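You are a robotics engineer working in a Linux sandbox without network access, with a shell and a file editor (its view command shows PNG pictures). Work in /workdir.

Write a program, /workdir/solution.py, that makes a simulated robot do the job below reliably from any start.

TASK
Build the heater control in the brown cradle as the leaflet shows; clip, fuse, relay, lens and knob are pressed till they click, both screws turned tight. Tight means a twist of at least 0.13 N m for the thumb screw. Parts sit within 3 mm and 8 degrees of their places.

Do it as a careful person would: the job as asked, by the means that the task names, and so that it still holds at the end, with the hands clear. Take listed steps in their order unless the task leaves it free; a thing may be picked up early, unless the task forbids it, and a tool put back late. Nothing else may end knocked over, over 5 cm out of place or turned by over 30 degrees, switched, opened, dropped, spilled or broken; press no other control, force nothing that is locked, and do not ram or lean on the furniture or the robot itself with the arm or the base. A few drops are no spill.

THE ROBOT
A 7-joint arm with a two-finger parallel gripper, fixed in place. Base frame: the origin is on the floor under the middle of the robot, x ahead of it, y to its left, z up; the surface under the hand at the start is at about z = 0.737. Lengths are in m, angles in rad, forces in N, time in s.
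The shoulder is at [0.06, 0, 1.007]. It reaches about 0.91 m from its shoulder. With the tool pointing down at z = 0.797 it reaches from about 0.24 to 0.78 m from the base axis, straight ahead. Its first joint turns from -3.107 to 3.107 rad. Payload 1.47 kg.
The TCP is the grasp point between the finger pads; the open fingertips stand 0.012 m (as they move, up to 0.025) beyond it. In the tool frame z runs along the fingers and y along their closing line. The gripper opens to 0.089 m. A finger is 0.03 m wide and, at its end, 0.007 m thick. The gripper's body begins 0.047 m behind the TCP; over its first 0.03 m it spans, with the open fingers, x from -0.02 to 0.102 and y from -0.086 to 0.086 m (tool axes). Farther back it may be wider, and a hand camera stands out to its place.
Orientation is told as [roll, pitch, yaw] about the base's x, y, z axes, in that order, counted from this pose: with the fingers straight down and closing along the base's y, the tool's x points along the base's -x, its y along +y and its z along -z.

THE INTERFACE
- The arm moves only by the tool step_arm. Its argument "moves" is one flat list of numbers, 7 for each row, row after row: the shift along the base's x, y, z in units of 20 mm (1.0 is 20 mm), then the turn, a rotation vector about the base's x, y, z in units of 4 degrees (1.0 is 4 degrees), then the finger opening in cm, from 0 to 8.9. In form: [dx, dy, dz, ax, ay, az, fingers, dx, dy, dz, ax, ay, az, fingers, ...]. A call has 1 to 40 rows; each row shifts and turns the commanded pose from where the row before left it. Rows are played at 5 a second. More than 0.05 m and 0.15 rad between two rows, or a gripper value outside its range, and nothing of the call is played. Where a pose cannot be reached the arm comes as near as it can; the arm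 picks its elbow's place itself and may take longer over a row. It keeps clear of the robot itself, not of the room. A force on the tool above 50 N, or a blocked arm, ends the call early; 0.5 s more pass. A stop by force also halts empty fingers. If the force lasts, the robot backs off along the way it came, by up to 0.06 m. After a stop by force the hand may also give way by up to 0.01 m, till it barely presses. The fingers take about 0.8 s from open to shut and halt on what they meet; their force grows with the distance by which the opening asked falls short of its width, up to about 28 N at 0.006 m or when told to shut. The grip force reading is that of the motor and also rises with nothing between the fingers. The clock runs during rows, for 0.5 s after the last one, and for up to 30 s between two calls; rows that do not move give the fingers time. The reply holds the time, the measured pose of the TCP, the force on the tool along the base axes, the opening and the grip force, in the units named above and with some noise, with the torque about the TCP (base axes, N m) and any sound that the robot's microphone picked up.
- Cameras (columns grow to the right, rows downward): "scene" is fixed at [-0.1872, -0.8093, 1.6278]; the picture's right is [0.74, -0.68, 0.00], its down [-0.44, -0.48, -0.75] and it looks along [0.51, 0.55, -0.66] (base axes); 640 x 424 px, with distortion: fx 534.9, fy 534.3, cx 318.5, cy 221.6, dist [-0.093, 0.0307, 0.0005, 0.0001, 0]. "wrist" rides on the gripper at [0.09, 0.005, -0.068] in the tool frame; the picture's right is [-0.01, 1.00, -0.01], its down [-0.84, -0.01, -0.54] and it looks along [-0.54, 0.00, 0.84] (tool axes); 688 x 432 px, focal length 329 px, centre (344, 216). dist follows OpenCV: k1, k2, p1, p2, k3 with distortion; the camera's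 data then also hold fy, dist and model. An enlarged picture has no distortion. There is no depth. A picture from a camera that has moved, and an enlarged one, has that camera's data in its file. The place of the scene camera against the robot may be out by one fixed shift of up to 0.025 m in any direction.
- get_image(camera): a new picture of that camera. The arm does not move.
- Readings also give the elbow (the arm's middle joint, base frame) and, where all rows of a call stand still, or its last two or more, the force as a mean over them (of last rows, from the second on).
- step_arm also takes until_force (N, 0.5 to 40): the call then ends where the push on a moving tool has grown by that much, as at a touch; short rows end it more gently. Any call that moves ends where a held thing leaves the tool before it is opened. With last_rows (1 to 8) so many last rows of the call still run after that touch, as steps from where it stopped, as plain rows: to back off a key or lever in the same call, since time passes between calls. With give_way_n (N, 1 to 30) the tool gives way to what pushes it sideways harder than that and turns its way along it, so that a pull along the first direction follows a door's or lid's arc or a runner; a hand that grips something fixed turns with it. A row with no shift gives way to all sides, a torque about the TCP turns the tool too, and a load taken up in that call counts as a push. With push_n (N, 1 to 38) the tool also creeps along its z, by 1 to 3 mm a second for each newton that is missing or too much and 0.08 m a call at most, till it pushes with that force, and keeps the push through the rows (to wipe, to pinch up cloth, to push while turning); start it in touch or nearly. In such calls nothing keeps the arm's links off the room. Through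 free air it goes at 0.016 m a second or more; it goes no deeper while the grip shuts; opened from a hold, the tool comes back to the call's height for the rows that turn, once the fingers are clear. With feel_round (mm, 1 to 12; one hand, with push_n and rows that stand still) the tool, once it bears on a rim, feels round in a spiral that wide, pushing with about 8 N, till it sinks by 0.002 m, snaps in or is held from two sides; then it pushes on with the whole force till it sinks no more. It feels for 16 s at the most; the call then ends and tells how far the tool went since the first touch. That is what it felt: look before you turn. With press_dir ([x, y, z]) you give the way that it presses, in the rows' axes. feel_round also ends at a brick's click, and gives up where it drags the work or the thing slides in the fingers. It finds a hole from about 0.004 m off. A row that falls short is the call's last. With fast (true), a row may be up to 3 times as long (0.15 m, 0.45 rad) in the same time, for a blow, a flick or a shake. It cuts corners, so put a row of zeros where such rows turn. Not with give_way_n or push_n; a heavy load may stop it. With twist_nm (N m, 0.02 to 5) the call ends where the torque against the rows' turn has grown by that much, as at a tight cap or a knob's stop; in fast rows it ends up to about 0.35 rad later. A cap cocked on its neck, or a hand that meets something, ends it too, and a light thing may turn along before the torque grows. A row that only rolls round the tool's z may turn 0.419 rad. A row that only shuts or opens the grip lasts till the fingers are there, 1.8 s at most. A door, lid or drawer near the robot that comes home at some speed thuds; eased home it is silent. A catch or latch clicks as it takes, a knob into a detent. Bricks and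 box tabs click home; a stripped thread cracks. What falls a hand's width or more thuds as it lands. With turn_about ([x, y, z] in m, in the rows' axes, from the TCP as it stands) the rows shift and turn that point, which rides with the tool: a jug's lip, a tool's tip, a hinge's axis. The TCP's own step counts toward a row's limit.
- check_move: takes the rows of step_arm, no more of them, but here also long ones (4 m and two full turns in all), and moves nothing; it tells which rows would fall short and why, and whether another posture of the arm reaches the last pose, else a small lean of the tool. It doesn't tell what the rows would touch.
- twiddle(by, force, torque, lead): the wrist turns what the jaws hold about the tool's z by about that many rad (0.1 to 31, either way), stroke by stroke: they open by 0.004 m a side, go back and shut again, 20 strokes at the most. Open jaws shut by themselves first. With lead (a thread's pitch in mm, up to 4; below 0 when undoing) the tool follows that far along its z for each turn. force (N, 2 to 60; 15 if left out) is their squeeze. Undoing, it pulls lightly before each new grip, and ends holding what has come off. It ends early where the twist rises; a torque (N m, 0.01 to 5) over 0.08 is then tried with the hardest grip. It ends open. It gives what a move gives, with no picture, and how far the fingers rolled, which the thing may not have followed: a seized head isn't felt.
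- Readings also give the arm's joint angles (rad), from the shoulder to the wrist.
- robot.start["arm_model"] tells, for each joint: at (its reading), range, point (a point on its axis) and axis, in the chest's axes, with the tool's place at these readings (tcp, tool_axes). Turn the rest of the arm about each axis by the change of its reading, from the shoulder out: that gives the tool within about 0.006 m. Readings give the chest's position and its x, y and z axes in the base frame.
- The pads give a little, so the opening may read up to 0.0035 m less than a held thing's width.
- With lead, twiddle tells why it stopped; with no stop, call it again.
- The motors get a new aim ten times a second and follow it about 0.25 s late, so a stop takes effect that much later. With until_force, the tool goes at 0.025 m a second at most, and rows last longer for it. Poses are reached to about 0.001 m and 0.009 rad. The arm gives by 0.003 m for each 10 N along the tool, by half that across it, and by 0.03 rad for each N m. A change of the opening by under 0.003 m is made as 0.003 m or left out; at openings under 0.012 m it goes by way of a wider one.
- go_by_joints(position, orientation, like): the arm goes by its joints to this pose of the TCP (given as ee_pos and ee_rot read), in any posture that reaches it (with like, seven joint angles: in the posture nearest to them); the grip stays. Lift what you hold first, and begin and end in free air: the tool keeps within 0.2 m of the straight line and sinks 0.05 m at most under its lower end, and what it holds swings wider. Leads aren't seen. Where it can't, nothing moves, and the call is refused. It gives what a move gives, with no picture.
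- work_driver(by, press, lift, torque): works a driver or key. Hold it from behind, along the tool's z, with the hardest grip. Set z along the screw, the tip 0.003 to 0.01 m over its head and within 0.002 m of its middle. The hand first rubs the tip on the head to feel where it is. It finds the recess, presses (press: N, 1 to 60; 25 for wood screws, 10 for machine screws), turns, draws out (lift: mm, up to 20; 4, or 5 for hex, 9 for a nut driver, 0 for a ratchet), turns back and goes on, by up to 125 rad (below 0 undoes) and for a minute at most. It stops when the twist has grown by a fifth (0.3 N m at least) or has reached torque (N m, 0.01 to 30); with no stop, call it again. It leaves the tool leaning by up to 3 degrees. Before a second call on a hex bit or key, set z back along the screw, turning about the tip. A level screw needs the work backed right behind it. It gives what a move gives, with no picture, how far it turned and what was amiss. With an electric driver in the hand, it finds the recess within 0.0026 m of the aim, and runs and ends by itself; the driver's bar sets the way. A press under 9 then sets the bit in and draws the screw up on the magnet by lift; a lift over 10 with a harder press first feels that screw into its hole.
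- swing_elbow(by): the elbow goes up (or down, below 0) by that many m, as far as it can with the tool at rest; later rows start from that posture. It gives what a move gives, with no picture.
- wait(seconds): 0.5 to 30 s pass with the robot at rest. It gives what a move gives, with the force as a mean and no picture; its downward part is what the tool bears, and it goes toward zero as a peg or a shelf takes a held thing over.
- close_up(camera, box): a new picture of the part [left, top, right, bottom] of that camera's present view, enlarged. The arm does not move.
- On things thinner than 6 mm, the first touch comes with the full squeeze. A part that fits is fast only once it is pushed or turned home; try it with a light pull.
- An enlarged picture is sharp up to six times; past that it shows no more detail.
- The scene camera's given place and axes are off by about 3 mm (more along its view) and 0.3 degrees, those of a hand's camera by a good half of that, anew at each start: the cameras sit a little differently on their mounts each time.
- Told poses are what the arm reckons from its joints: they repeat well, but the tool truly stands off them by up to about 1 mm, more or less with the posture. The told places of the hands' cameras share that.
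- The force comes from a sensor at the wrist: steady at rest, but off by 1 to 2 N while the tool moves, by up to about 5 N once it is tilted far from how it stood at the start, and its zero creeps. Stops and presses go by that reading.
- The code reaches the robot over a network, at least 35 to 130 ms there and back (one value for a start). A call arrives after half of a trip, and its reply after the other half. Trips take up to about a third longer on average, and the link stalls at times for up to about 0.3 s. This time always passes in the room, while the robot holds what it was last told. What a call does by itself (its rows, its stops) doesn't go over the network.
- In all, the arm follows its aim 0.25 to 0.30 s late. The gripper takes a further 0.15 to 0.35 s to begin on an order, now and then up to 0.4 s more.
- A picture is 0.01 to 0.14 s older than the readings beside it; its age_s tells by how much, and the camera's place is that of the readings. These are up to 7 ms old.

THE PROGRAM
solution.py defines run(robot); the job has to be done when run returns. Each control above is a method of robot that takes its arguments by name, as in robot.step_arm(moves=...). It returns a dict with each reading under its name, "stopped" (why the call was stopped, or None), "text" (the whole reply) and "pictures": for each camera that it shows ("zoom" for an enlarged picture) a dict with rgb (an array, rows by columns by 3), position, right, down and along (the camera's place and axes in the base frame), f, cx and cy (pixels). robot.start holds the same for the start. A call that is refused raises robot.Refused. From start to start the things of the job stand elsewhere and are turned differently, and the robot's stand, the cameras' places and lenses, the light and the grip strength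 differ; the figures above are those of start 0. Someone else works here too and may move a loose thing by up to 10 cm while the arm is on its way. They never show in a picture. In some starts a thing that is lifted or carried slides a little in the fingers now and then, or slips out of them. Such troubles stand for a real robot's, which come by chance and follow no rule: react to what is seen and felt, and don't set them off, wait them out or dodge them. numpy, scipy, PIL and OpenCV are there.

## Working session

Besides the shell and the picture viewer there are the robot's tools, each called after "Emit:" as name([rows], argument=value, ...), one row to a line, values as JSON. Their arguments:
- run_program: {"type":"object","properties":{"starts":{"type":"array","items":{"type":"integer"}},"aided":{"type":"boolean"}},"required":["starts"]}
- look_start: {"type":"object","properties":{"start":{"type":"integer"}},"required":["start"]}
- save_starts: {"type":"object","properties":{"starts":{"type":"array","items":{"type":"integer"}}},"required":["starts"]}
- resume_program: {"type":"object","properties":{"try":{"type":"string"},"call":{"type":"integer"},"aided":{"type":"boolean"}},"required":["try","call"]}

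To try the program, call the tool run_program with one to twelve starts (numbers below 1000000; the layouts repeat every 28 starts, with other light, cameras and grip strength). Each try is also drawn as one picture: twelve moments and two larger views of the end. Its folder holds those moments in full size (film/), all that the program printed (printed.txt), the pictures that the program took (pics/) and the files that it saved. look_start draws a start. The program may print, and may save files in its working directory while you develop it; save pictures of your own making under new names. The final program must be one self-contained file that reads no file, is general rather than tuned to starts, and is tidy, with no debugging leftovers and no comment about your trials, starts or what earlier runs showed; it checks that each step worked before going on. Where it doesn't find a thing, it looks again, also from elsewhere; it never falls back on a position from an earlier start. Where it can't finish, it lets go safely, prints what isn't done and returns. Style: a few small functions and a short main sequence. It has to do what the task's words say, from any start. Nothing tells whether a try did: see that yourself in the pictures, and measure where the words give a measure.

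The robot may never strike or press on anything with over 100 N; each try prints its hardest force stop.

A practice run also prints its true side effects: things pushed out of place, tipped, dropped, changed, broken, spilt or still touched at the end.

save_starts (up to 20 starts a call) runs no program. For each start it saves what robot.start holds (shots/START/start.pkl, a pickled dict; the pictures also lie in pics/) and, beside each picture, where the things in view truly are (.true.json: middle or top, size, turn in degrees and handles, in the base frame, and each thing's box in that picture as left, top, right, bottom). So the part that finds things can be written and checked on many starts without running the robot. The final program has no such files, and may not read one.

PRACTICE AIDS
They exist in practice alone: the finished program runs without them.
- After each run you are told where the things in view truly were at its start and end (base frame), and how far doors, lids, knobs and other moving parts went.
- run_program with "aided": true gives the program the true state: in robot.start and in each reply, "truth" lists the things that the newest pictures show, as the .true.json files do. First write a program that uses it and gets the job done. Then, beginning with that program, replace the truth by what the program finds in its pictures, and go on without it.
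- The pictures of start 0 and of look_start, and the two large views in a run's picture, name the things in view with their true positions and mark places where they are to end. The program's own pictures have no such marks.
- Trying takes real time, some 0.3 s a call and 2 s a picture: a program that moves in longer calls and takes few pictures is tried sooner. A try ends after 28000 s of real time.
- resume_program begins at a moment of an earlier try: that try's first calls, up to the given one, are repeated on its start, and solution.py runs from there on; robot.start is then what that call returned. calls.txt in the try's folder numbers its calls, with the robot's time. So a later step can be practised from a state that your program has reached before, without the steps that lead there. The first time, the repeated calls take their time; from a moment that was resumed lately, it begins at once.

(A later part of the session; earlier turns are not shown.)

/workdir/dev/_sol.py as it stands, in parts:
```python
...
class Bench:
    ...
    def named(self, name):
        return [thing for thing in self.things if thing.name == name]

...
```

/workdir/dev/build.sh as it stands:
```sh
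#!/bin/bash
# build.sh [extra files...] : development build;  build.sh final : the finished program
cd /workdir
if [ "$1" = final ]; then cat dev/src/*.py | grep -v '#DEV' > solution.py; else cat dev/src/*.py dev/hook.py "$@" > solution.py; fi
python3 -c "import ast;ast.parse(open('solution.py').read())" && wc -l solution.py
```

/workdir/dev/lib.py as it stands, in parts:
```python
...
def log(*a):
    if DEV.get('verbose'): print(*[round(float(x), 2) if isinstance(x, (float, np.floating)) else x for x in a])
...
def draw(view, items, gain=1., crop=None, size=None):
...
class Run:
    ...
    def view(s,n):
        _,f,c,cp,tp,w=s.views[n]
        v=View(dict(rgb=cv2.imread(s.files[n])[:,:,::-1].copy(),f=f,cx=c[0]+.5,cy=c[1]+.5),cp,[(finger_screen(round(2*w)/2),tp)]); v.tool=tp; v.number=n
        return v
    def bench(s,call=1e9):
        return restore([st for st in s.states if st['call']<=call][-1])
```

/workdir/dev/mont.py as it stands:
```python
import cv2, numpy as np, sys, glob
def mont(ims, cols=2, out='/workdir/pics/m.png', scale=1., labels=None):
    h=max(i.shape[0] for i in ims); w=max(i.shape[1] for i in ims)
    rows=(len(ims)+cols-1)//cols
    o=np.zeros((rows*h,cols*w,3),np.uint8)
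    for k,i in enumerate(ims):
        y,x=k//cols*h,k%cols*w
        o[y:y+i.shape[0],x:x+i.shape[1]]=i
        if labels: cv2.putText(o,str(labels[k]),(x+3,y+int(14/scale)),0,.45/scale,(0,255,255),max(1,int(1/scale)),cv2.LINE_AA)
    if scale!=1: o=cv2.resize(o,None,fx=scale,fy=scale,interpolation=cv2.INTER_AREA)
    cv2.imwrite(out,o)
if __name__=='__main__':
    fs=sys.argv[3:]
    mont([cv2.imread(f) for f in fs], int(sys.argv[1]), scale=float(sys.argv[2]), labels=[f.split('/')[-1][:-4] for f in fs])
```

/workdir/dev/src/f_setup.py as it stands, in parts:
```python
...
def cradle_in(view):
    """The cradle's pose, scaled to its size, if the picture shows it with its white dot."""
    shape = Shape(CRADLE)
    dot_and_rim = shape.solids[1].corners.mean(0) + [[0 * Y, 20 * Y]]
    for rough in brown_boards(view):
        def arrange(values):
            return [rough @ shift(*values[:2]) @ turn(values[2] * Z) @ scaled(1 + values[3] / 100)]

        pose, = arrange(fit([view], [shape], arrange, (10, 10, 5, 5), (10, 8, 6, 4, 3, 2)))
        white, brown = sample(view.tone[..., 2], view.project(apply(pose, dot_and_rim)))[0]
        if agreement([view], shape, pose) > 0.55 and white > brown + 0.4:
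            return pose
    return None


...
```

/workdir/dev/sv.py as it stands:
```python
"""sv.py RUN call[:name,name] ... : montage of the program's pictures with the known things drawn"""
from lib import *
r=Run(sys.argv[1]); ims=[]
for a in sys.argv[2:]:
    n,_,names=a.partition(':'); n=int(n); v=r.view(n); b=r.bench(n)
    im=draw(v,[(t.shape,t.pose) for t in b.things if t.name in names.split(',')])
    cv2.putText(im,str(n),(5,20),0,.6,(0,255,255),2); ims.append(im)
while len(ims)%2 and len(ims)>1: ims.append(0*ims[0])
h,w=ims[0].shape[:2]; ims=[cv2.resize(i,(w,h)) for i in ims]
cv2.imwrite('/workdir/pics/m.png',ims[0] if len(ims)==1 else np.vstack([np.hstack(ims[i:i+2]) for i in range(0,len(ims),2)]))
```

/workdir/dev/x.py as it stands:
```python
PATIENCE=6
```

Emit:
run_program(starts=[0,1,3,4,5,6])

```text
start 0: the program ran to its end; ended at 5 s after 4 calls; force stops 0; side effects: none; picture: runs/030_start0/film.png
truly, at the start (base frame, m): grey chassis middle [0.594, 0.215, 0.755], turned 2.0 degrees; ceramic terminal block middle [0.528, 0.296, 0.743], turned 50.0 degrees; brass terminal middle [0.305, -0.435, 0.748], turned -151.0 degrees; brass terminal middle [0.354, 0.001, 0.748], turned 111.0 degrees; brass terminal middle [0.509, -0.196, 0.741], turned 174.0 degrees; bimetal cut-out middle [0.416, 0.068, 0.746], turned -142.0 degrees; yellow capacitor middle [0.404, 0.164, 0.746], turned -98.0 degrees; cord grommet middle [0.426, 0.311, 0.746], turned -35.0 degrees; cord grommet middle [0.643, 0.006, 0.746], turned 21.0 degrees; neon lamp middle [0.259, -0.347, 0.75], turned -47.0 degrees; white cam spindle middle [0.367, 0.075, 0.763], turned -58.0 degrees; green reset plunger middle [0.395, -0.341, 0.766], turned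 -94.0 degrees; cream cover middle [0.6, -0.2, 0.751], turned 90.0 degrees; copper saddle clip middle [0.331, -0.146, 0.743], turned 158.0 degrees; red fuse carrier middle [0.31, 0.038, 0.742], turned -134.0 degrees; blue relay middle [0.581, 0.011, 0.746], turned -11.0 degrees
truly, at the end (base frame, m): grey chassis middle [0.594, 0.215, 0.755], turned 2.0 degrees; ceramic terminal block middle [0.528, 0.296, 0.743], turned 50.0 degrees; brass terminal middle [0.305, -0.435, 0.748], turned -151.0 degrees; brass terminal middle [0.354, 0.001, 0.748], turned 111.0 degrees; brass terminal middle [0.509, -0.196, 0.741], turned 174.0 degrees; bimetal cut-out middle [0.416, 0.068, 0.746], turned -142.0 degrees; yellow capacitor middle [0.404, 0.164, 0.746], turned -98.0 degrees; cord grommet middle [0.426, 0.311, 0.746], turned -35.0 degrees; cord grommet middle [0.643, 0.006, 0.746], turned 21.0 degrees; neon lamp middle [0.259, -0.347, 0.75], turned -47.0 degrees; white cam spindle middle [0.367, 0.075, 0.763], turned -58.0 degrees; green reset plunger middle [0.395, -0.341, 0.766], turned -94.0 degrees; cream cover middle [0.6, -0.2, 0.751], turned 90.0 degrees; copper saddle clip middle [0.331, -0.146, 0.743], turned 158.0 degrees; red fuse carrier middle [0.31, 0.038, 0.742], turned -134.0 degrees; blue relay middle [0.581, 0.011, 0.746], turned -11.0 degrees
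AttributeError: 'list' object has no attribute 'contour'

start 1: the program ran to its end; ended at 4 s after 4 calls; force stops 0; side effects: none; picture: runs/030_start1/film.png
truly, at the start (base frame, m): grey chassis middle [0.819, 0.216, 0.764], turned -165.0 degrees; ceramic terminal block middle [0.13, 0.414, 0.751], turned 168.0 degrees; brass terminal middle [0.69, -0.033, 0.755], turned 91.0 degrees; brass terminal middle [0.335, 0.136, 0.755], turned -34.0 degrees; brass terminal middle [0.371, 0.102, 0.755], turned -170.0 degrees; bimetal cut-out middle [0.459, 0.412, 0.754], turned 20.0 degrees; yellow capacitor middle [0.377, 0.65, 0.754], turned -158.0 degrees; cord grommet middle [0.163, 0.363, 0.754], turned 26.0 degrees; cord grommet middle [0.337, 0.167, 0.754], turned -44.0 degrees; neon lamp middle [0.482, 0.462, 0.758], turned -57.0 degrees; white cam spindle middle [0.202, 0.316, 0.772], turned -125.0 degrees; green reset plunger middle [0.563, 0.094, 0.775], turned -47.0 degrees; cream cover middle [0.285, 0.522, 0.759], turned 116.0 degrees; copper saddle clip middle [0.427, 0.504, 0.751], turned 149.0 degrees; red fuse carrier middle [0.113, 0.515, 0.75], turned -11.0 degrees; blue relay middle [0.261, 0.4, 0.754], turned 25.0 degrees
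truly, at the end (base frame, m): grey chassis middle [0.819, 0.216, 0.764], turned -165.0 degrees; ceramic terminal block middle [0.13, 0.414, 0.751], turned 168.0 degrees; brass terminal middle [0.69, -0.033, 0.755], turned 91.0 degrees; brass terminal middle [0.335, 0.136, 0.755], turned -34.0 degrees; brass terminal middle [0.371, 0.102, 0.755], turned -170.0 degrees; bimetal cut-out middle [0.459, 0.412, 0.754], turned 20.0 degrees; yellow capacitor middle [0.377, 0.65, 0.754], turned -158.0 degrees; cord grommet middle [0.163, 0.363, 0.754], turned 26.0 degrees; cord grommet middle [0.337, 0.167, 0.754], turned -44.0 degrees; neon lamp middle [0.482, 0.462, 0.758], turned -57.0 degrees; white cam spindle middle [0.202, 0.316, 0.772], turned -125.0 degrees; green reset plunger middle [0.563, 0.094, 0.775], turned -47.0 degrees; cream cover middle [0.285, 0.522, 0.759], turned 116.0 degrees; copper saddle clip middle [0.427, 0.504, 0.751], turned 149.0 degrees; red fuse carrier middle [0.113, 0.515, 0.75], turned -11.0 degrees; blue relay middle [0.261, 0.4, 0.754], turned 25.0 degrees
AttributeError: 'list' object has no attribute 'contour'

start 3: the program ran to its end; ended at 9 s after 8 calls; force stops 0; side effects: none; picture: runs/030_start3/film.png
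truly, at the start (base frame, m): grey chassis middle [0.803, 0.348, 0.759], turned 29.0 degrees; ceramic terminal block middle [0.079, 0.496, 0.747], turned 14.0 degrees; brass terminal middle [0.339, 0.501, 0.757], turned 79.0 degrees; brass terminal middle [0.608, 0.071, 0.751], turned -114.0 degrees; brass terminal middle [0.41, 0.219, 0.751], turned -138.0 degrees; bimetal cut-out middle [0.241, 0.587, 0.75], turned 62.0 degrees; yellow capacitor middle [0.443, 0.386, 0.756], turned -57.0 degrees; cord grommet middle [0.254, 0.434, 0.75], turned -137.0 degrees; cord grommet middle [0.154, 0.472, 0.75], turned 122.0 degrees; neon lamp middle [0.665, 0.226, 0.753], turned 26.0 degrees; white cam spindle middle [0.204, 0.391, 0.767], turned 175.0 degrees; green reset plunger middle [0.549, 0.235, 0.77], turned -39.0 degrees; cream cover middle [0.214, 0.772, 0.754], turned -82.0 degrees; copper saddle clip middle [0.288, 0.578, 0.747], turned -92.0 degrees; red fuse carrier middle [0.21, 0.535, 0.746], turned -145.0 degrees; blue relay middle [0.329, 0.344, 0.75], turned 70.0 degrees
truly, at the end (base frame, m): grey chassis middle [0.803, 0.348, 0.759], turned 29.0 degrees; ceramic terminal block middle [0.079, 0.496, 0.747], turned 14.0 degrees; brass terminal middle [0.339, 0.501, 0.757], turned 79.0 degrees; brass terminal middle [0.41, 0.219, 0.751], turned -138.0 degrees; bimetal cut-out middle [0.241, 0.587, 0.75], turned 62.0 degrees; yellow capacitor middle [0.443, 0.386, 0.756], turned -57.0 degrees; cord grommet middle [0.254, 0.434, 0.75], turned -137.0 degrees; cord grommet middle [0.154, 0.472, 0.75], turned 122.0 degrees; neon lamp middle [0.665, 0.226, 0.753], turned 26.0 degrees; white cam spindle middle [0.204, 0.391, 0.767], turned 175.0 degrees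; green reset plunger middle [0.549, 0.235, 0.77], turned -39.0 degrees; cream cover middle [0.214, 0.772, 0.754], turned -82.0 degrees; copper saddle clip middle [0.288, 0.578, 0.747], turned -92.0 degrees; red fuse carrier middle [0.21, 0.535, 0.746], turned -145.0 degrees; blue relay middle [0.329, 0.344, 0.75], turned 70.0 degrees; thumb screw middle [-0.002, 0.651, 0.75], turned -29.0 degrees
AttributeError: 'list' object has no attribute 'contour'

start 4: the program ran to its end; ended at 10 s after 8 calls; force stops 0; side effects: none; picture: runs/030_start4/film.png
truly, at the start (base frame, m): grey chassis middle [0.274, 0.715, 0.761], turned 84.0 degrees; ceramic terminal block middle [0.153, 0.577, 0.749], turned 175.0 degrees; brass terminal middle [0.584, 0.459, 0.753], turned -74.0 degrees; brass terminal middle [0.365, 0.386, 0.753], turned 152.0 degrees; brass terminal middle [0.548, 0.532, 0.753], turned -72.0 degrees; bimetal cut-out middle [0.326, 0.464, 0.752], turned 25.0 degrees; yellow capacitor middle [0.092, 0.517, 0.752], turned 149.0 degrees; cord grommet middle [0.195, 0.622, 0.752], turned 0.0 degrees; cord grommet middle [0.006, 0.603, 0.752], turned -128.0 degrees; neon lamp middle [0.652, 0.125, 0.755], turned -107.0 degrees; white cam spindle middle [0.259, 0.411, 0.768], turned 160.0 degrees; green reset plunger middle [0.57, 0.267, 0.771], turned -41.0 degrees; cream cover middle [0.646, 0.34, 0.756], turned 98.0 degrees; copper saddle clip middle [0.201, 0.539, 0.749], turned 107.0 degrees; red fuse carrier middle [0.534, 0.489, 0.748], turned 127.0 degrees; blue relay middle [0.211, 0.473, 0.752], turned -122.0 degrees
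truly, at the end (base frame, m): grey chassis middle [0.274, 0.715, 0.761], turned 84.0 degrees; ceramic terminal block middle [0.153, 0.577, 0.749], turned 175.0 degrees; brass terminal middle [0.584, 0.459, 0.753], turned -74.0 degrees; brass terminal middle [0.365, 0.386, 0.753], turned 152.0 degrees; brass terminal middle [0.548, 0.532, 0.753], turned -72.0 degrees; bimetal cut-out middle [0.326, 0.464, 0.752], turned 25.0 degrees; yellow capacitor middle [0.092, 0.517, 0.752], turned 149.0 degrees; cord grommet middle [0.195, 0.622, 0.752], turned 0.0 degrees; cord grommet middle [0.006, 0.603, 0.752], turned -128.0 degrees; neon lamp middle [0.652, 0.125, 0.755], turned -107.0 degrees; white cam spindle middle [0.259, 0.411, 0.768], turned 160.0 degrees; green reset plunger middle [0.57, 0.267, 0.771], turned -41.0 degrees; cream cover middle [0.646, 0.34, 0.756], turned 98.0 degrees; copper saddle clip middle [0.201, 0.539, 0.749], turned 107.0 degrees; red fuse carrier middle [0.534, 0.489, 0.748], turned 127.0 degrees; blue relay middle [0.211, 0.473, 0.752], turned -122.0 degrees
AttributeError: 'list' object has no attribute 'contour'

start 5: the program ran to its end; ended at 4 s after 4 calls; force stops 0; side effects: none; picture: runs/030_start5/film.png
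truly, at the start (base frame, m): grey chassis middle [0.724, 0.323, 0.758], turned -110.0 degrees; ceramic terminal block middle [0.566, 0.283, 0.746], turned -95.0 degrees; brass terminal middle [0.355, -0.285, 0.75], turned -46.0 degrees; brass terminal middle [0.335, -0.031, 0.75], turned 71.0 degrees; brass terminal middle [0.557, -0.318, 0.75], turned 72.0 degrees; bimetal cut-out middle [0.608, 0.07, 0.748], turned -139.0 degrees; yellow capacitor middle [0.621, 0.184, 0.749], turned 179.0 degrees; cord grommet middle [0.457, -0.077, 0.748], turned -28.0 degrees; cord grommet middle [0.473, 0.059, 0.748], turned 86.0 degrees; white cam spindle middle [0.442, 0.287, 0.767], turned 5.0 degrees; green reset plunger middle [0.484, -0.267, 0.77], turned -89.0 degrees; cream cover middle [0.698, -0.394, 0.753], turned 163.0 degrees; copper saddle clip middle [0.601, -0.016, 0.745], turned -78.0 degrees; red fuse carrier middle [0.403, 0.184, 0.744], turned 117.0 degrees; blue relay middle [0.411, 0.231, 0.748], turned -90.0 degrees; thumb screw middle [0.38, -0.172, 0.748], turned -104.0 degrees
truly, at the end (base frame, m): grey chassis middle [0.724, 0.323, 0.758], turned -110.0 degrees; ceramic terminal block middle [0.566, 0.283, 0.746], turned -95.0 degrees; brass terminal middle [0.355, -0.285, 0.75], turned -46.0 degrees; brass terminal middle [0.335, -0.031, 0.75], turned 71.0 degrees; brass terminal middle [0.557, -0.318, 0.75], turned 72.0 degrees; bimetal cut-out middle [0.608, 0.07, 0.748], turned -139.0 degrees; yellow capacitor middle [0.621, 0.184, 0.749], turned 179.0 degrees; cord grommet middle [0.457, -0.077, 0.748], turned -28.0 degrees; cord grommet middle [0.473, 0.059, 0.748], turned 86.0 degrees; neon lamp middle [0.711, -0.073, 0.752], turned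 45.0 degrees; white cam spindle middle [0.442, 0.287, 0.767], turned 5.0 degrees; green reset plunger middle [0.484, -0.267, 0.77], turned -89.0 degrees; cream cover middle [0.698, -0.394, 0.753], turned 163.0 degrees; copper saddle clip middle [0.601, -0.016, 0.745], turned -78.0 degrees; red fuse carrier middle [0.403, 0.184, 0.744], turned 117.0 degrees; blue relay middle [0.411, 0.231, 0.748], turned -90.0 degrees
AttributeError: 'list' object has no attribute 'contour'

start 6: the program ran to its end; ended at 6 s after 6 calls; force stops 0; side effects: none; picture: runs/030_start6/film.png
truly, at the start (base frame, m): grey chassis middle [0.353, 0.637, 0.752], turned -144.0 degrees; ceramic terminal block middle [0.444, 0.511, 0.741], turned -78.0 degrees; brass terminal middle [0.727, 0.127, 0.745], turned -46.0 degrees; brass terminal middle [0.501, 0.193, 0.745], turned -168.0 degrees; brass terminal middle [0.757, 0.074, 0.745], turned 75.0 degrees; bimetal cut-out middle [0.266, 0.538, 0.744], turned -157.0 degrees; yellow capacitor middle [0.311, 0.476, 0.744], turned 134.0 degrees; cord grommet middle [0.438, 0.17, 0.744], turned 17.0 degrees; neon lamp middle [0.404, 0.37, 0.747], turned -48.0 degrees; white cam spindle middle [0.181, 0.521, 0.76], turned 64.0 degrees; green reset plunger middle [0.637, 0.097, 0.763], turned -51.0 degrees; cream cover middle [0.826, 0.12, 0.748], turned 111.0 degrees; copper saddle clip middle [0.187, 0.586, 0.741], turned 108.0 degrees; red fuse carrier middle [0.279, 0.414, 0.74], turned 70.0 degrees; blue relay middle [0.581, 0.552, 0.744], turned 4.0 degrees; thumb screw middle [0.715, 0.297, 0.744], turned 68.0 degrees
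truly, at the end (base frame, m): brass terminal middle [0.727, 0.127, 0.745], turned -46.0 degrees; brass terminal middle [0.501, 0.193, 0.745], turned -168.0 degrees; brass terminal middle [0.757, 0.074, 0.745], turned 75.0 degrees; yellow capacitor middle [0.311, 0.476, 0.744], turned 134.0 degrees; cord grommet middle [0.438, 0.17, 0.744], turned 17.0 degrees; neon lamp middle [0.404, 0.37, 0.747], turned -48.0 degrees; white cam spindle middle [0.181, 0.521, 0.76], turned 64.0 degrees; green reset plunger middle [0.637, 0.097, 0.763], turned -51.0 degrees; cream cover middle [0.826, 0.12, 0.748], turned 111.0 degrees; red fuse carrier middle [0.279, 0.414, 0.74], turned 70.0 degrees; blue relay middle [0.581, 0.552, 0.744], turned 4.0 degrees; thumb screw middle [0.715, 0.297, 0.744], turned 68.0 degrees; thumb screw middle [0.572, 0.285, 0.749], turned 153.0 degrees; amber lens middle [0.621, 0.226, 0.742], turned 0.0 degrees; dial knob middle [0.604, 0.391, 0.744], turned -40.0 degrees
AttributeError: 'list' object has no attribute 'contour'
```

```bash
cd /workdir/dev; sed -i 's/fit(\[view\], \[shape\], arrange/fit([view], shape, arrange/' src/f_setup.py; grep -n "[ (]fit(\|examine(\|carry_aside(\|take(\|install(\|put_aside\|check_seat\|finger_shape" src/*.py | cut -c1-150; ./build.sh dev/x.py; cat > names.py <<'E'
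"""undefined or unused top-level names in solution.py"""
import ast,builtins,sys
t=ast.parse(open('/workdir/solution.py').read())
bound=set(dir(builtins)); used=set()
for n in ast.walk(t):
    if isinstance(n,(ast.FunctionDef,ast.ClassDef)): bound.add(n.name)
    elif isinstance(n,ast.arg): bound.add(n.arg)
    elif isinstance(n,ast.alias): bound.add(n.asname or n.name)
    elif isinstance(n,ast.ExceptHandler) and n.name: bound.add(n.name)
    elif isinstance(n,ast.Name): (used if isinstance(n.ctx,ast.Load) else bound).add(n.id)
attrs={n.attr for n in ast.walk(t) if isinstance(n,ast.Attribute)}
print('undefined',used-bound,'unused',bound-used-attrs-set(dir(builtins)))
defs={n.name:n for n in t.body if isinstance(n,ast.FunctionDef)}
for n in ast.walk(t):
    if isinstance(n,ast.Call) and isinstance(n.func,ast.Name) and n.func.id in defs and not any(isinstance(a,ast.Starred) for a in n.args):
        a=defs[n.func.id].args; k=len(n.args)+len(n.keywords)
        if not a.vararg and not len(a.args)-len(a.defaults)<=k<=len(a.args): print('args',n.func.id,n.lineno)
E
python3 names.py
```

```text
src/c_vision.py:105:def fit(views, shape, arrange, spread, reaches):
src/c_vision.py:139:    step = fit(views, shape, lambda s: [nudged(pose, s, pivot)] * len(views), spread, reaches)
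src/f_setup.py:28:        pose, = arrange(fit([view], shape, arrange, (10, 10, 5, 5), (10, 8, 6, 4, 3, 2)))
src/f_setup.py:73:    values = fit(views, shape, arrange, (10, 10, 10, 0.1, 0.1, 5, 4, 2, 2, 3, 0.1, 0.1, 0.1),
src/g_search.py:232:def examine(bench, thing):
src/i_handle.py:14:def take(bench, thing, grip):
src/i_handle.py:121:def carry_aside(bench, thing, grip):
src/i_handle.py:122:    take(bench, thing, grip)
src/i_handle.py:226:def install(bench, thing, grip, seat):
src/i_handle.py:228:    take(bench, thing, grip)
src/j_main.py:18:            other = examine(bench, other)
src/j_main.py:20:                return carry_aside(bench, other, grip)
src/j_main.py:27:        carry_aside(bench, thing, grip)
src/j_main.py:45:    thing, goal = examine(bench, strays[0] if strays else locate(bench, seat.name)), bench.seat_pose(seat)
src/j_main.py:59:        install(bench, thing, grip, seat)
1892 solution.py
undefined set() unused {'_', 'run', 'os', 'sys', '__init__', 'pose_key'}
```

Emit:
run_program(starts=[0,3])

```text
start 0: the program ran to its end; ended at 1453 s after 733 calls; force stops 0; side effects: none; picture: runs/031_start0/film.png
truly, at the start (base frame, m): grey chassis middle [0.594, 0.215, 0.755], turned 2.0 degrees; ceramic terminal block middle [0.528, 0.296, 0.743], turned 50.0 degrees; brass terminal middle [0.305, -0.435, 0.748], turned -151.0 degrees; brass terminal middle [0.354, 0.001, 0.748], turned 111.0 degrees; brass terminal middle [0.509, -0.196, 0.741], turned 174.0 degrees; bimetal cut-out middle [0.416, 0.068, 0.746], turned -142.0 degrees; yellow capacitor middle [0.404, 0.164, 0.746], turned -98.0 degrees; cord grommet middle [0.426, 0.311, 0.746], turned -35.0 degrees; cord grommet middle [0.643, 0.006, 0.746], turned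 21.0 degrees; neon lamp middle [0.259, -0.347, 0.75], turned -47.0 degrees; white cam spindle middle [0.367, 0.075, 0.763], turned -58.0 degrees; green reset plunger middle [0.395, -0.341, 0.766], turned -94.0 degrees; cream cover middle [0.6, -0.2, 0.751], turned 90.0 degrees; copper saddle clip middle [0.331, -0.146, 0.743], turned 158.0 degrees; red fuse carrier middle [0.31, 0.038, 0.742], turned -134.0 degrees; blue relay middle [0.581, 0.011, 0.746], turned -11.0 degrees
truly, at the end (base frame, m): grey chassis middle [0.467, -0.098, 0.761], turned -94.0 degrees; cord grommet middle [0.461, -0.19, 0.756], turned -94.0 degrees; green reset plunger middle [0.455, -0.024, 0.768], turned -9.0 degrees; cream cover middle [0.467, -0.097, 0.77], turned -94.0 degrees; thumb screw middle [0.444, -0.169, 0.785], turned -33.0 degrees; thumb screw middle [0.49, -0.026, 0.785], turned -113.0 degrees; amber lens middle [0.478, -0.17, 0.788], turned 120.0 degrees; dial knob middle [0.464, -0.144, 0.796], turned 143.0 degrees; heater control leaflet middle [0.785, -0.126, 0.876], turned -89.0 degrees
block: the arm stopped on its way (stopped in row 6: the held thing left the tool; the commanded pose is now the measured one)
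block: the block is not where it was
ALL DONE

start 3: the program ran to its end; ended at 1510 s after 1009 calls; force stops 0; side effects: hc screw0 is still touched; picture: runs/031_start3/film.png
truly, at the start (base frame, m): grey chassis middle [0.803, 0.348, 0.759], turned 29.0 degrees; ceramic terminal block middle [0.079, 0.496, 0.747], turned 14.0 degrees; brass terminal middle [0.339, 0.501, 0.757], turned 79.0 degrees; brass terminal middle [0.608, 0.071, 0.751], turned -114.0 degrees; brass terminal middle [0.41, 0.219, 0.751], turned -138.0 degrees; bimetal cut-out middle [0.241, 0.587, 0.75], turned 62.0 degrees; yellow capacitor middle [0.443, 0.386, 0.756], turned -57.0 degrees; cord grommet middle [0.254, 0.434, 0.75], turned -137.0 degrees; cord grommet middle [0.154, 0.472, 0.75], turned 122.0 degrees; neon lamp middle [0.665, 0.226, 0.753], turned 26.0 degrees; white cam spindle middle [0.204, 0.391, 0.767], turned 175.0 degrees; green reset plunger middle [0.549, 0.235, 0.77], turned -39.0 degrees; cream cover middle [0.214, 0.772, 0.754], turned -82.0 degrees; copper saddle clip middle [0.288, 0.578, 0.747], turned -92.0 degrees; red fuse carrier middle [0.21, 0.535, 0.746], turned -145.0 degrees; blue relay middle [0.329, 0.344, 0.75], turned 70.0 degrees
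truly, at the end (base frame, m): grey chassis middle [0.393, 0.436, 0.765], turned -39.0 degrees; cord grommet middle [0.463, 0.379, 0.76], turned -39.0 degrees; white cam spindle middle [0.428, 0.407, 0.777], turned 160.0 degrees; green reset plunger middle [0.328, 0.468, 0.772], turned 44.0 degrees; cream cover middle [0.393, 0.436, 0.773], turned -39.0 degrees; thumb screw middle [0.587, 0.202, 0.771], turned -57.0 degrees; thumb screw middle [0.607, 0.301, 0.754], turned -145.0 degrees; dial knob middle [0.103, 0.571, 0.75], turned 69.0 degrees; heater control leaflet middle [0.56, 0.597, 0.865], turned -59.0 degrees
plunger: the arm stopped: stopped in row 3: the force on the tool changed by as much as was asked; the commanded pose now lies on the row's line, as far along as the tool got
screw: the screw does not go in
screw: the screw does not go in
screw: the screw does not go in
screw: the screw is not where it was
screw: the screw does not go in
<run_path>.Trouble: the screw does not go in
```

```bash
cd /workdir/dev; ./sm '031*'; ./lg 031_start0 0 "SAVE|settle" | tail -12 | cut -c1-140; ./lg 031_start3 0 "SAVE|identify" | grep -B6 -A8 "TROUBLE the arm" | cut -c1-130;  ./lg 031_start3 0 "SAVE|settle|identify" | grep -B36 -m1 "TROUBLE the screw" | head -19| cut -c1-150
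```

```text
031_start0 t1450 c209 r1202 |chas (0.1)|bloc <108 arm stopped on its way (stopped in r> <110 block is not where it was> (0.1)|term (0.5)|term (-0.3)|term D p p x2(0.1)|cut- (0.8)|clip p (1.4) P26(-0.4)|capa x5(-0.3)|rela p p (1.1) P26(-0.1)|fuse p x2(1.4) P16(0.1)|grom (2.6) P18(-0.0)|grom (2.7) P21(-0.3)|plun x2(0.4)|spin (-0.0)|lamp (0.1)|cove (0.5)|scre p r (5.3)|scre r x2(5.4)|lens (0.3) P20(0.4)|knob (1.5) P31(-0.1) seat[-0.5, -0.1, 0.1, 2.8]
031_start3 t1510 c96 r979 |chas p p (0.3)|bloc x2(-0.6)|term (0.2)|term (0.1)|term x2(-0.0)|cut- x2(0.3)|clip p (0.1) P17(0.7)|capa x2(0.1)|rela p p (1.1) P23(0.1)|fuse p (1.4) P9(0.2)|grom (2.3) P19(0.4)|grom (2.7) P15(0.1)|plun <504 arm stopped: stopped in row 3: the f> x14r p (-0.2)|spin (-0.4)|lamp (-0.3)|cove (-0.2)|scre p <670 screw does not go in> x27r p <746 screw does not go in> x27r p <824 screw does not go in> x27r p x24r p <917 screw is not where it was> p <1009 screw does not go in> !!<run_path>.Trouble: the screw does not go in
704 take knob 704 .69 foot .0 [. . 1.] [-.44 -.24 .]
707 shut 28.2 26.69 [-.08 -.25 -.18] [-.1 -.6 .3]
708 hold knob 708 .58 [.03 -.19 .] [.02 .13 5.1] 28.2
711 hold knob 711 .59 [-. .01 .02] [.01 .18 .] 28.2
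712 host cover 712 .95 [-.82 1.04 .01] [-. -.01 .12]
712 host spindle 712 .57 [-.72 .88 .01] [. -.01 .12]
714 down 0 [.33 .67 1.46] [-2.3 .1 7.2]
720 touch [.32 -.16 1.2]
729 HEARD : snap
729 press True [.62 -.26 -.1] [-6.5 1.2 30.6] [-2.97 .55 -16.13]
731 there knob 731 .69 .94
731 seat knob [-.49 -.07 .14] 2.83
494 down 9 [-1.62 .4 7.05] [.4 -1.1 1.1]
496 down 10 [1.13 -.97 7.23] [-.9 1.3 .7]
498 down 11 [.68 1.44 7.1] [-.2 -.6 .5]
500 down 12 [-2.44 -.61 7.22] [.5 -1.2 1.2]
502 hold plunger 502 .58 [. -.2 .16] [-.01 2.74 -.03] 8.1
503 host chassis 503 .86 [-.6 -.79 .02] [.03 .02 .09]
504 TROUBLE the arm stopped: stopped in row 3: the force on the tool changed by as much as was asked; the commanded pose now lies 
506 put [.4 -.04 6.82] [.1 -.3 .9]
510 grip plunger merit .86 w 8.2 mid [-3. -. 28.7] | f/l [-66. .] lift .0 gap 8 tw -59 | f/l [-39. .] lift .0 gap 8 tw -80
512 take plunger 512 .85 foot -.0 [. . 1.] [.02 -.11 -.]
515 shut 8.1 8.19 [.11 .08 -.24] [.1 -.8 .1]
516 hold plunger 516 .76 [-.12 -.12 .] [.02 -.06 .27] 8.1
519 hold plunger 519 .87 [. . -.7] [.05 -.85 .01] 8.1
520 host chassis 520 .86 [-.24 -.37 .03] [.04 .03 .11]
521 settle [.12 -.16 -.13] [.12 .02 .12]
599 take screw 599 .86 foot .0 [1. -. .] [-.36 .49 .]
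602 shut 17.8 17.76 [-.48 .08 .14] [.3 -1.3 .5]
603 hold screw 603 .7 [-.27 -.09 -.] [.34 -. .92] 17.8
607 hold screw 607 .63 [. . -.98] [-.01 .36 .] 17.8
608 host rack 608 .34 [.31 -.1 .] [-.03 -.03 .01]
612 down 0 [-.27 .08 4.18] [. .1 .1]
614 down 1 [-.11 .3 4.22] [.1 .6 -.2]
616 down 2 [.17 -.43 4.36] [.3 .5 -.5]
618 down 3 [.52 1.1 4.18] [. .3 .]
620 down 4 [-.53 -.61 4.38] [-.1 .4 -.5]
622 down 5 [1. .23 4.46] [.6 .3 -.5]
624 hold screw 624 .65 [. -.12 .37] [-.01 .27 -.] 17.8
625 host rack 625 .37 [-.1 .03 -.] [-.02 -.01 .04]
627 down 0 [-.02 -.07 4.24] [.4 .2 .1]
629 down 6 [-1.05 1.41 4.22] [. .4 -.2]
631 down 7 [.8 -1.19 4.18] [.2 .4 .2]
633 down 8 [.62 1.92 3.98] [.2 .2 .]
635 down 9 [-2.88 -.2 3.] [-.6 1.2 -.2]
637 down 10 [2.05 -.36 4.04] [.3 .1 -.3]
```

```bash
cd /workdir/dev; ./lg 031_start3 0 "SAVE|settle" | grep -E "rack \[|plunger" | head -9 | cut -c1-170; ./lg 031_start0 0 "SAVE|settle" | grep -E "knob|drag|NONE" | cut -c1-150 | head -12; cat > t3.py <<'E'
from lib import *
import re
r=Run('031_start3'); b=r.bench(608); k=b.named('rack')[0]; L=open(r.dir+'/log.txt').read()
n0=int(re.search(r'identify (\d+) \d+ rack',L)[1]); n1=int(re.search(r'hold plunger (\d+)',L)[1])
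r0=Run('031_start0'); kn=r0.bench().named('knob')[0]
ims=[draw(r.view(n0),[(k.shape,k.pose)]),draw(r.view(608),[(k.shape,k.pose)]),draw(r.view(n1),[]),draw(r0.view(702),[])]
cv2.imwrite('../pics/m.png',np.vstack([np.hstack(ims[:2]),np.hstack(ims[2:])]))
E
python3 t3.py
```

```text
46 identify 46 12419 rack [. -. 1.] 0 [.62 .45 .9 .98] rack [. . 1.] -0 [.59 .39 .9 .95]
53 identify 53 229 plunger [-. . 1.] 8 [.58 .66 .69 .82]
53 identify 53 48 plunger [. . 1.] 8 [.23 .55 .24 .83]
455 identify 455 178 plunger [-. -. 1.] 17 [.71 .71 .91 .89]
455 grip plunger merit .88 w 8.2 mid [-3. -. 28.7] | f/l [-125. -.] lift .0 gap 8 tw -30 | f/l [-39. -.] lift .0 gap 8 tw -80
457 take plunger 457 .62 foot 16.66 [.02 . 1.] [-1.55 -.46 -.]
461 hold plunger 461 .62 [.08 -.29 -.] [-.01 .06 .15] 8.5
464 hold plunger 464 .56 [. .09 .25] [-.04 3.28 .02] 8.5
482 hold plunger 482 .63 [. -.29 1.3] [-.02 2.54 .01] 8.1
35 identify 35 1038 knob [. . 1.] -0 [.5 .62 .93 .64] knob [. -. 1.] -0 [.5 .62 .93 .63]
177 aside terminal NONE
180 drag terminal -90 130 15 90 [.08 .49 -4.12] [.1 .9 3.7]
181 dragged [52.48 118.59 -4.32] [-.4 -1.8 4.3]
184 aside terminal NONE
702 identify 702 702 knob [. . 1.] -0 [.72 .59 .92 .92] knob [. . 1.] -0 [.7 .61 .92 .9]
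702 grip knob merit .76 w 26.7 mid [3. . 18.5] | f/l [-139. .] lift .0 gap 8 tw -11 | f/l [86. -.] lift .0 gap 8 tw 74
704 take knob 704 .69 foot .0 [. . 1.] [-.44 -.24 .]
708 hold knob 708 .58 [.03 -.19 .] [.02 .13 5.1] 28.2
711 hold knob 711 .59 [-. .01 .02] [.01 .18 .] 28.2
731 there knob 731 .69 .94
731 seat knob [-.49 -.07 .14] 2.83
```

View /workdir/pics/m.png

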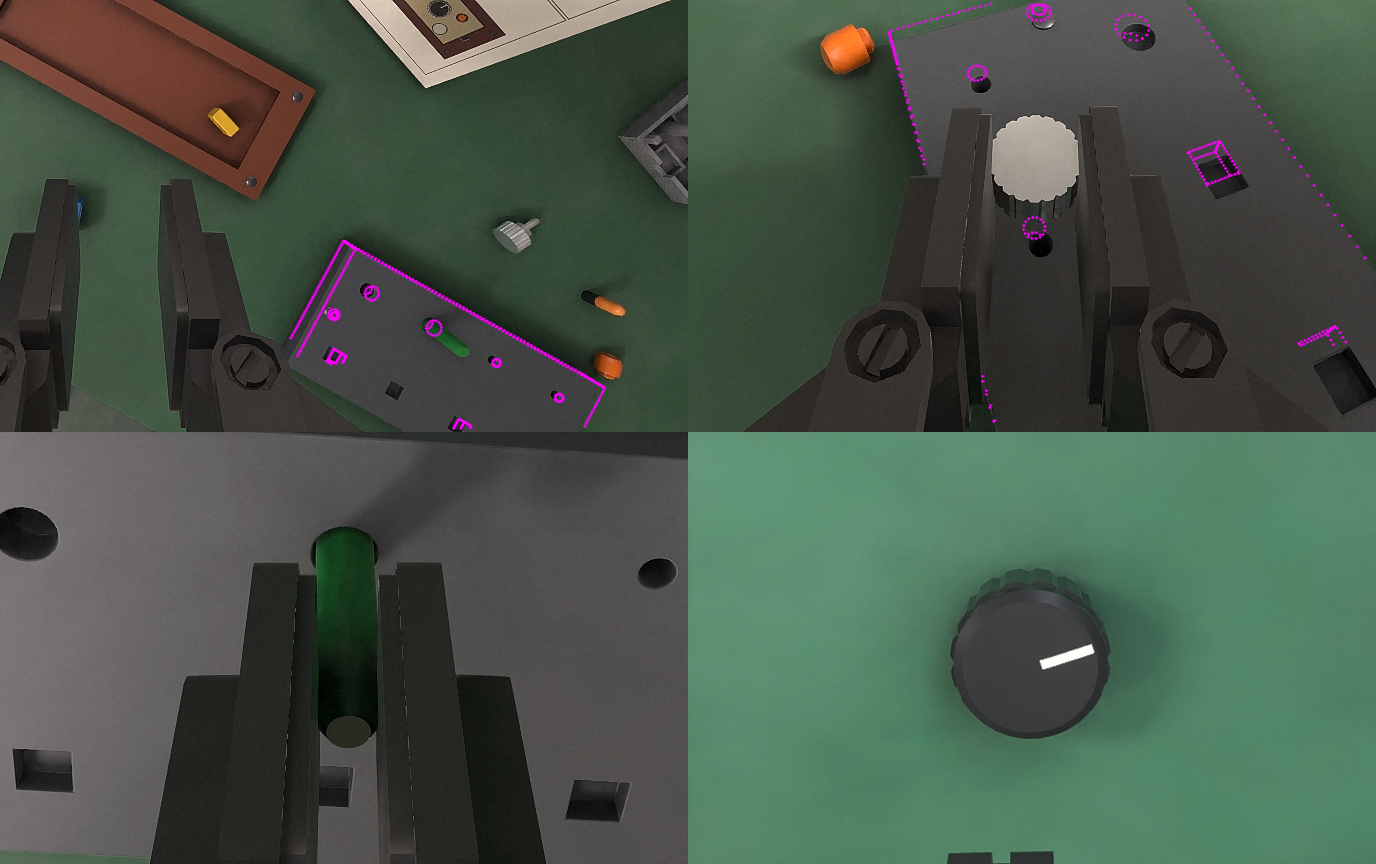

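```bash
cd /workdir/dev; ./lg 031_start0 170 "SAVE|settle" | head -24 | cut -c1-170; ./tx 031_start0 104 108 90; python3 sv.py 031_start0 177:terminal 184:terminal
```

```text
172 down 0 [-.28 .16 -.28] [-1.1 -.4 3.3]
175 there terminal 175 .82 .99
175 seat terminal [.21 .49 .03] .42
177 identify 177 198 terminal [1. . .] 4 [.84 .77 .96 .97]
177 aside terminal NONE
180 drag terminal -90 130 15 90 [.08 .49 -4.12] [.1 .9 3.7]
181 dragged [52.48 118.59 -4.32] [-.4 -1.8 4.3]
184 identify 184 199 terminal [1. . .] 4 [.86 .77 .94 1.] terminal [1. . .] 4 [.86 .77 .93 1.]
184 aside terminal NONE
186 identify 186 13301 cover [. . 1.] 1 [.81 .89 .97 1.] cover [-. -. 1.] 1 [.76 .8 .97 .99]
188 take cover 188 .83 foot -.03 [.01 .01 1.] [-.07 .19 -.01]
191 shut 58.9 58.63 [-.1 -.45 -.35] [-.8 -.4 1.5]
192 hold cover 192 .62 [.49 -.11 .] [.02 .76 -.1] 58.9
195 put [-.6 .57 .97] [-.3 -.6 1.]
199 identify 199 200 terminal [1. . .] 4 [.85 .73 .94 1.] terminal [1. . .] 4 [.85 .73 .94 1.]
199 aside terminal merit -.35 w 8.1 mid [-7.8 . 27.] | f/l [84. -10.] lift 9.9 gap 8 tw 69 | f/l [-270. 69.] lift 1.1 gap 8 tw 148
201 take terminal 201 .89 foot .0 [1. . .] [.26 .48 .]
204 shut 8.0 8.09 [.59 .12 -.41] [. -.3 .2]
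205 hold terminal 205 .69 [.09 -.83 .] [.03 -.01 .12] 8.0
209 put [.19 .95 .48] [-.8 -1.2 .5]
213 identify 213 115 terminal [. . 1.] -0 [.88 .81 .93 .98] terminal [. . 1.] -0 [.88 .82 .92 .98]
213 grip terminal merit .35 w 8.1 mid [9. . 22.8] | f/l [3. .] lift .0 gap 8 tw 156 | f/l [-184. .] lift 4.8 gap 8 tw -3
215 take terminal 215 .84 foot -.0 [. . 1.] [.14 -.1 -.]
218 shut 8.0 8.09 [-.05 .23 -.35] [. -.6 .1]

=== 104  {'until_force': 4} 3   time: 164.9 pos: [0.525 0.2913 0.7708] rot: [-0.004 0.0 -2
=== 105  {} 2   time: 166.9 pos: [0.5251 0.2914 0.7709] rot: [-0.004 0.0 -2.266] F: [0.1 -
=== 106 close_up {'camera': 'wrist' 'box': [212.18458503220313 186.52788413173056 453.8004
=== 107  {} 3   time: 168.2 pos: [0.5248 0.2911 0.7851] rot: [-0.004 0.0 -2.266] F: [0.1 -
=== 108  {} 15   time: 170.1 pos: [0.5087 0.1886 0.7879] rot: [0.002 0.004 -2.082] F: [0.1
```

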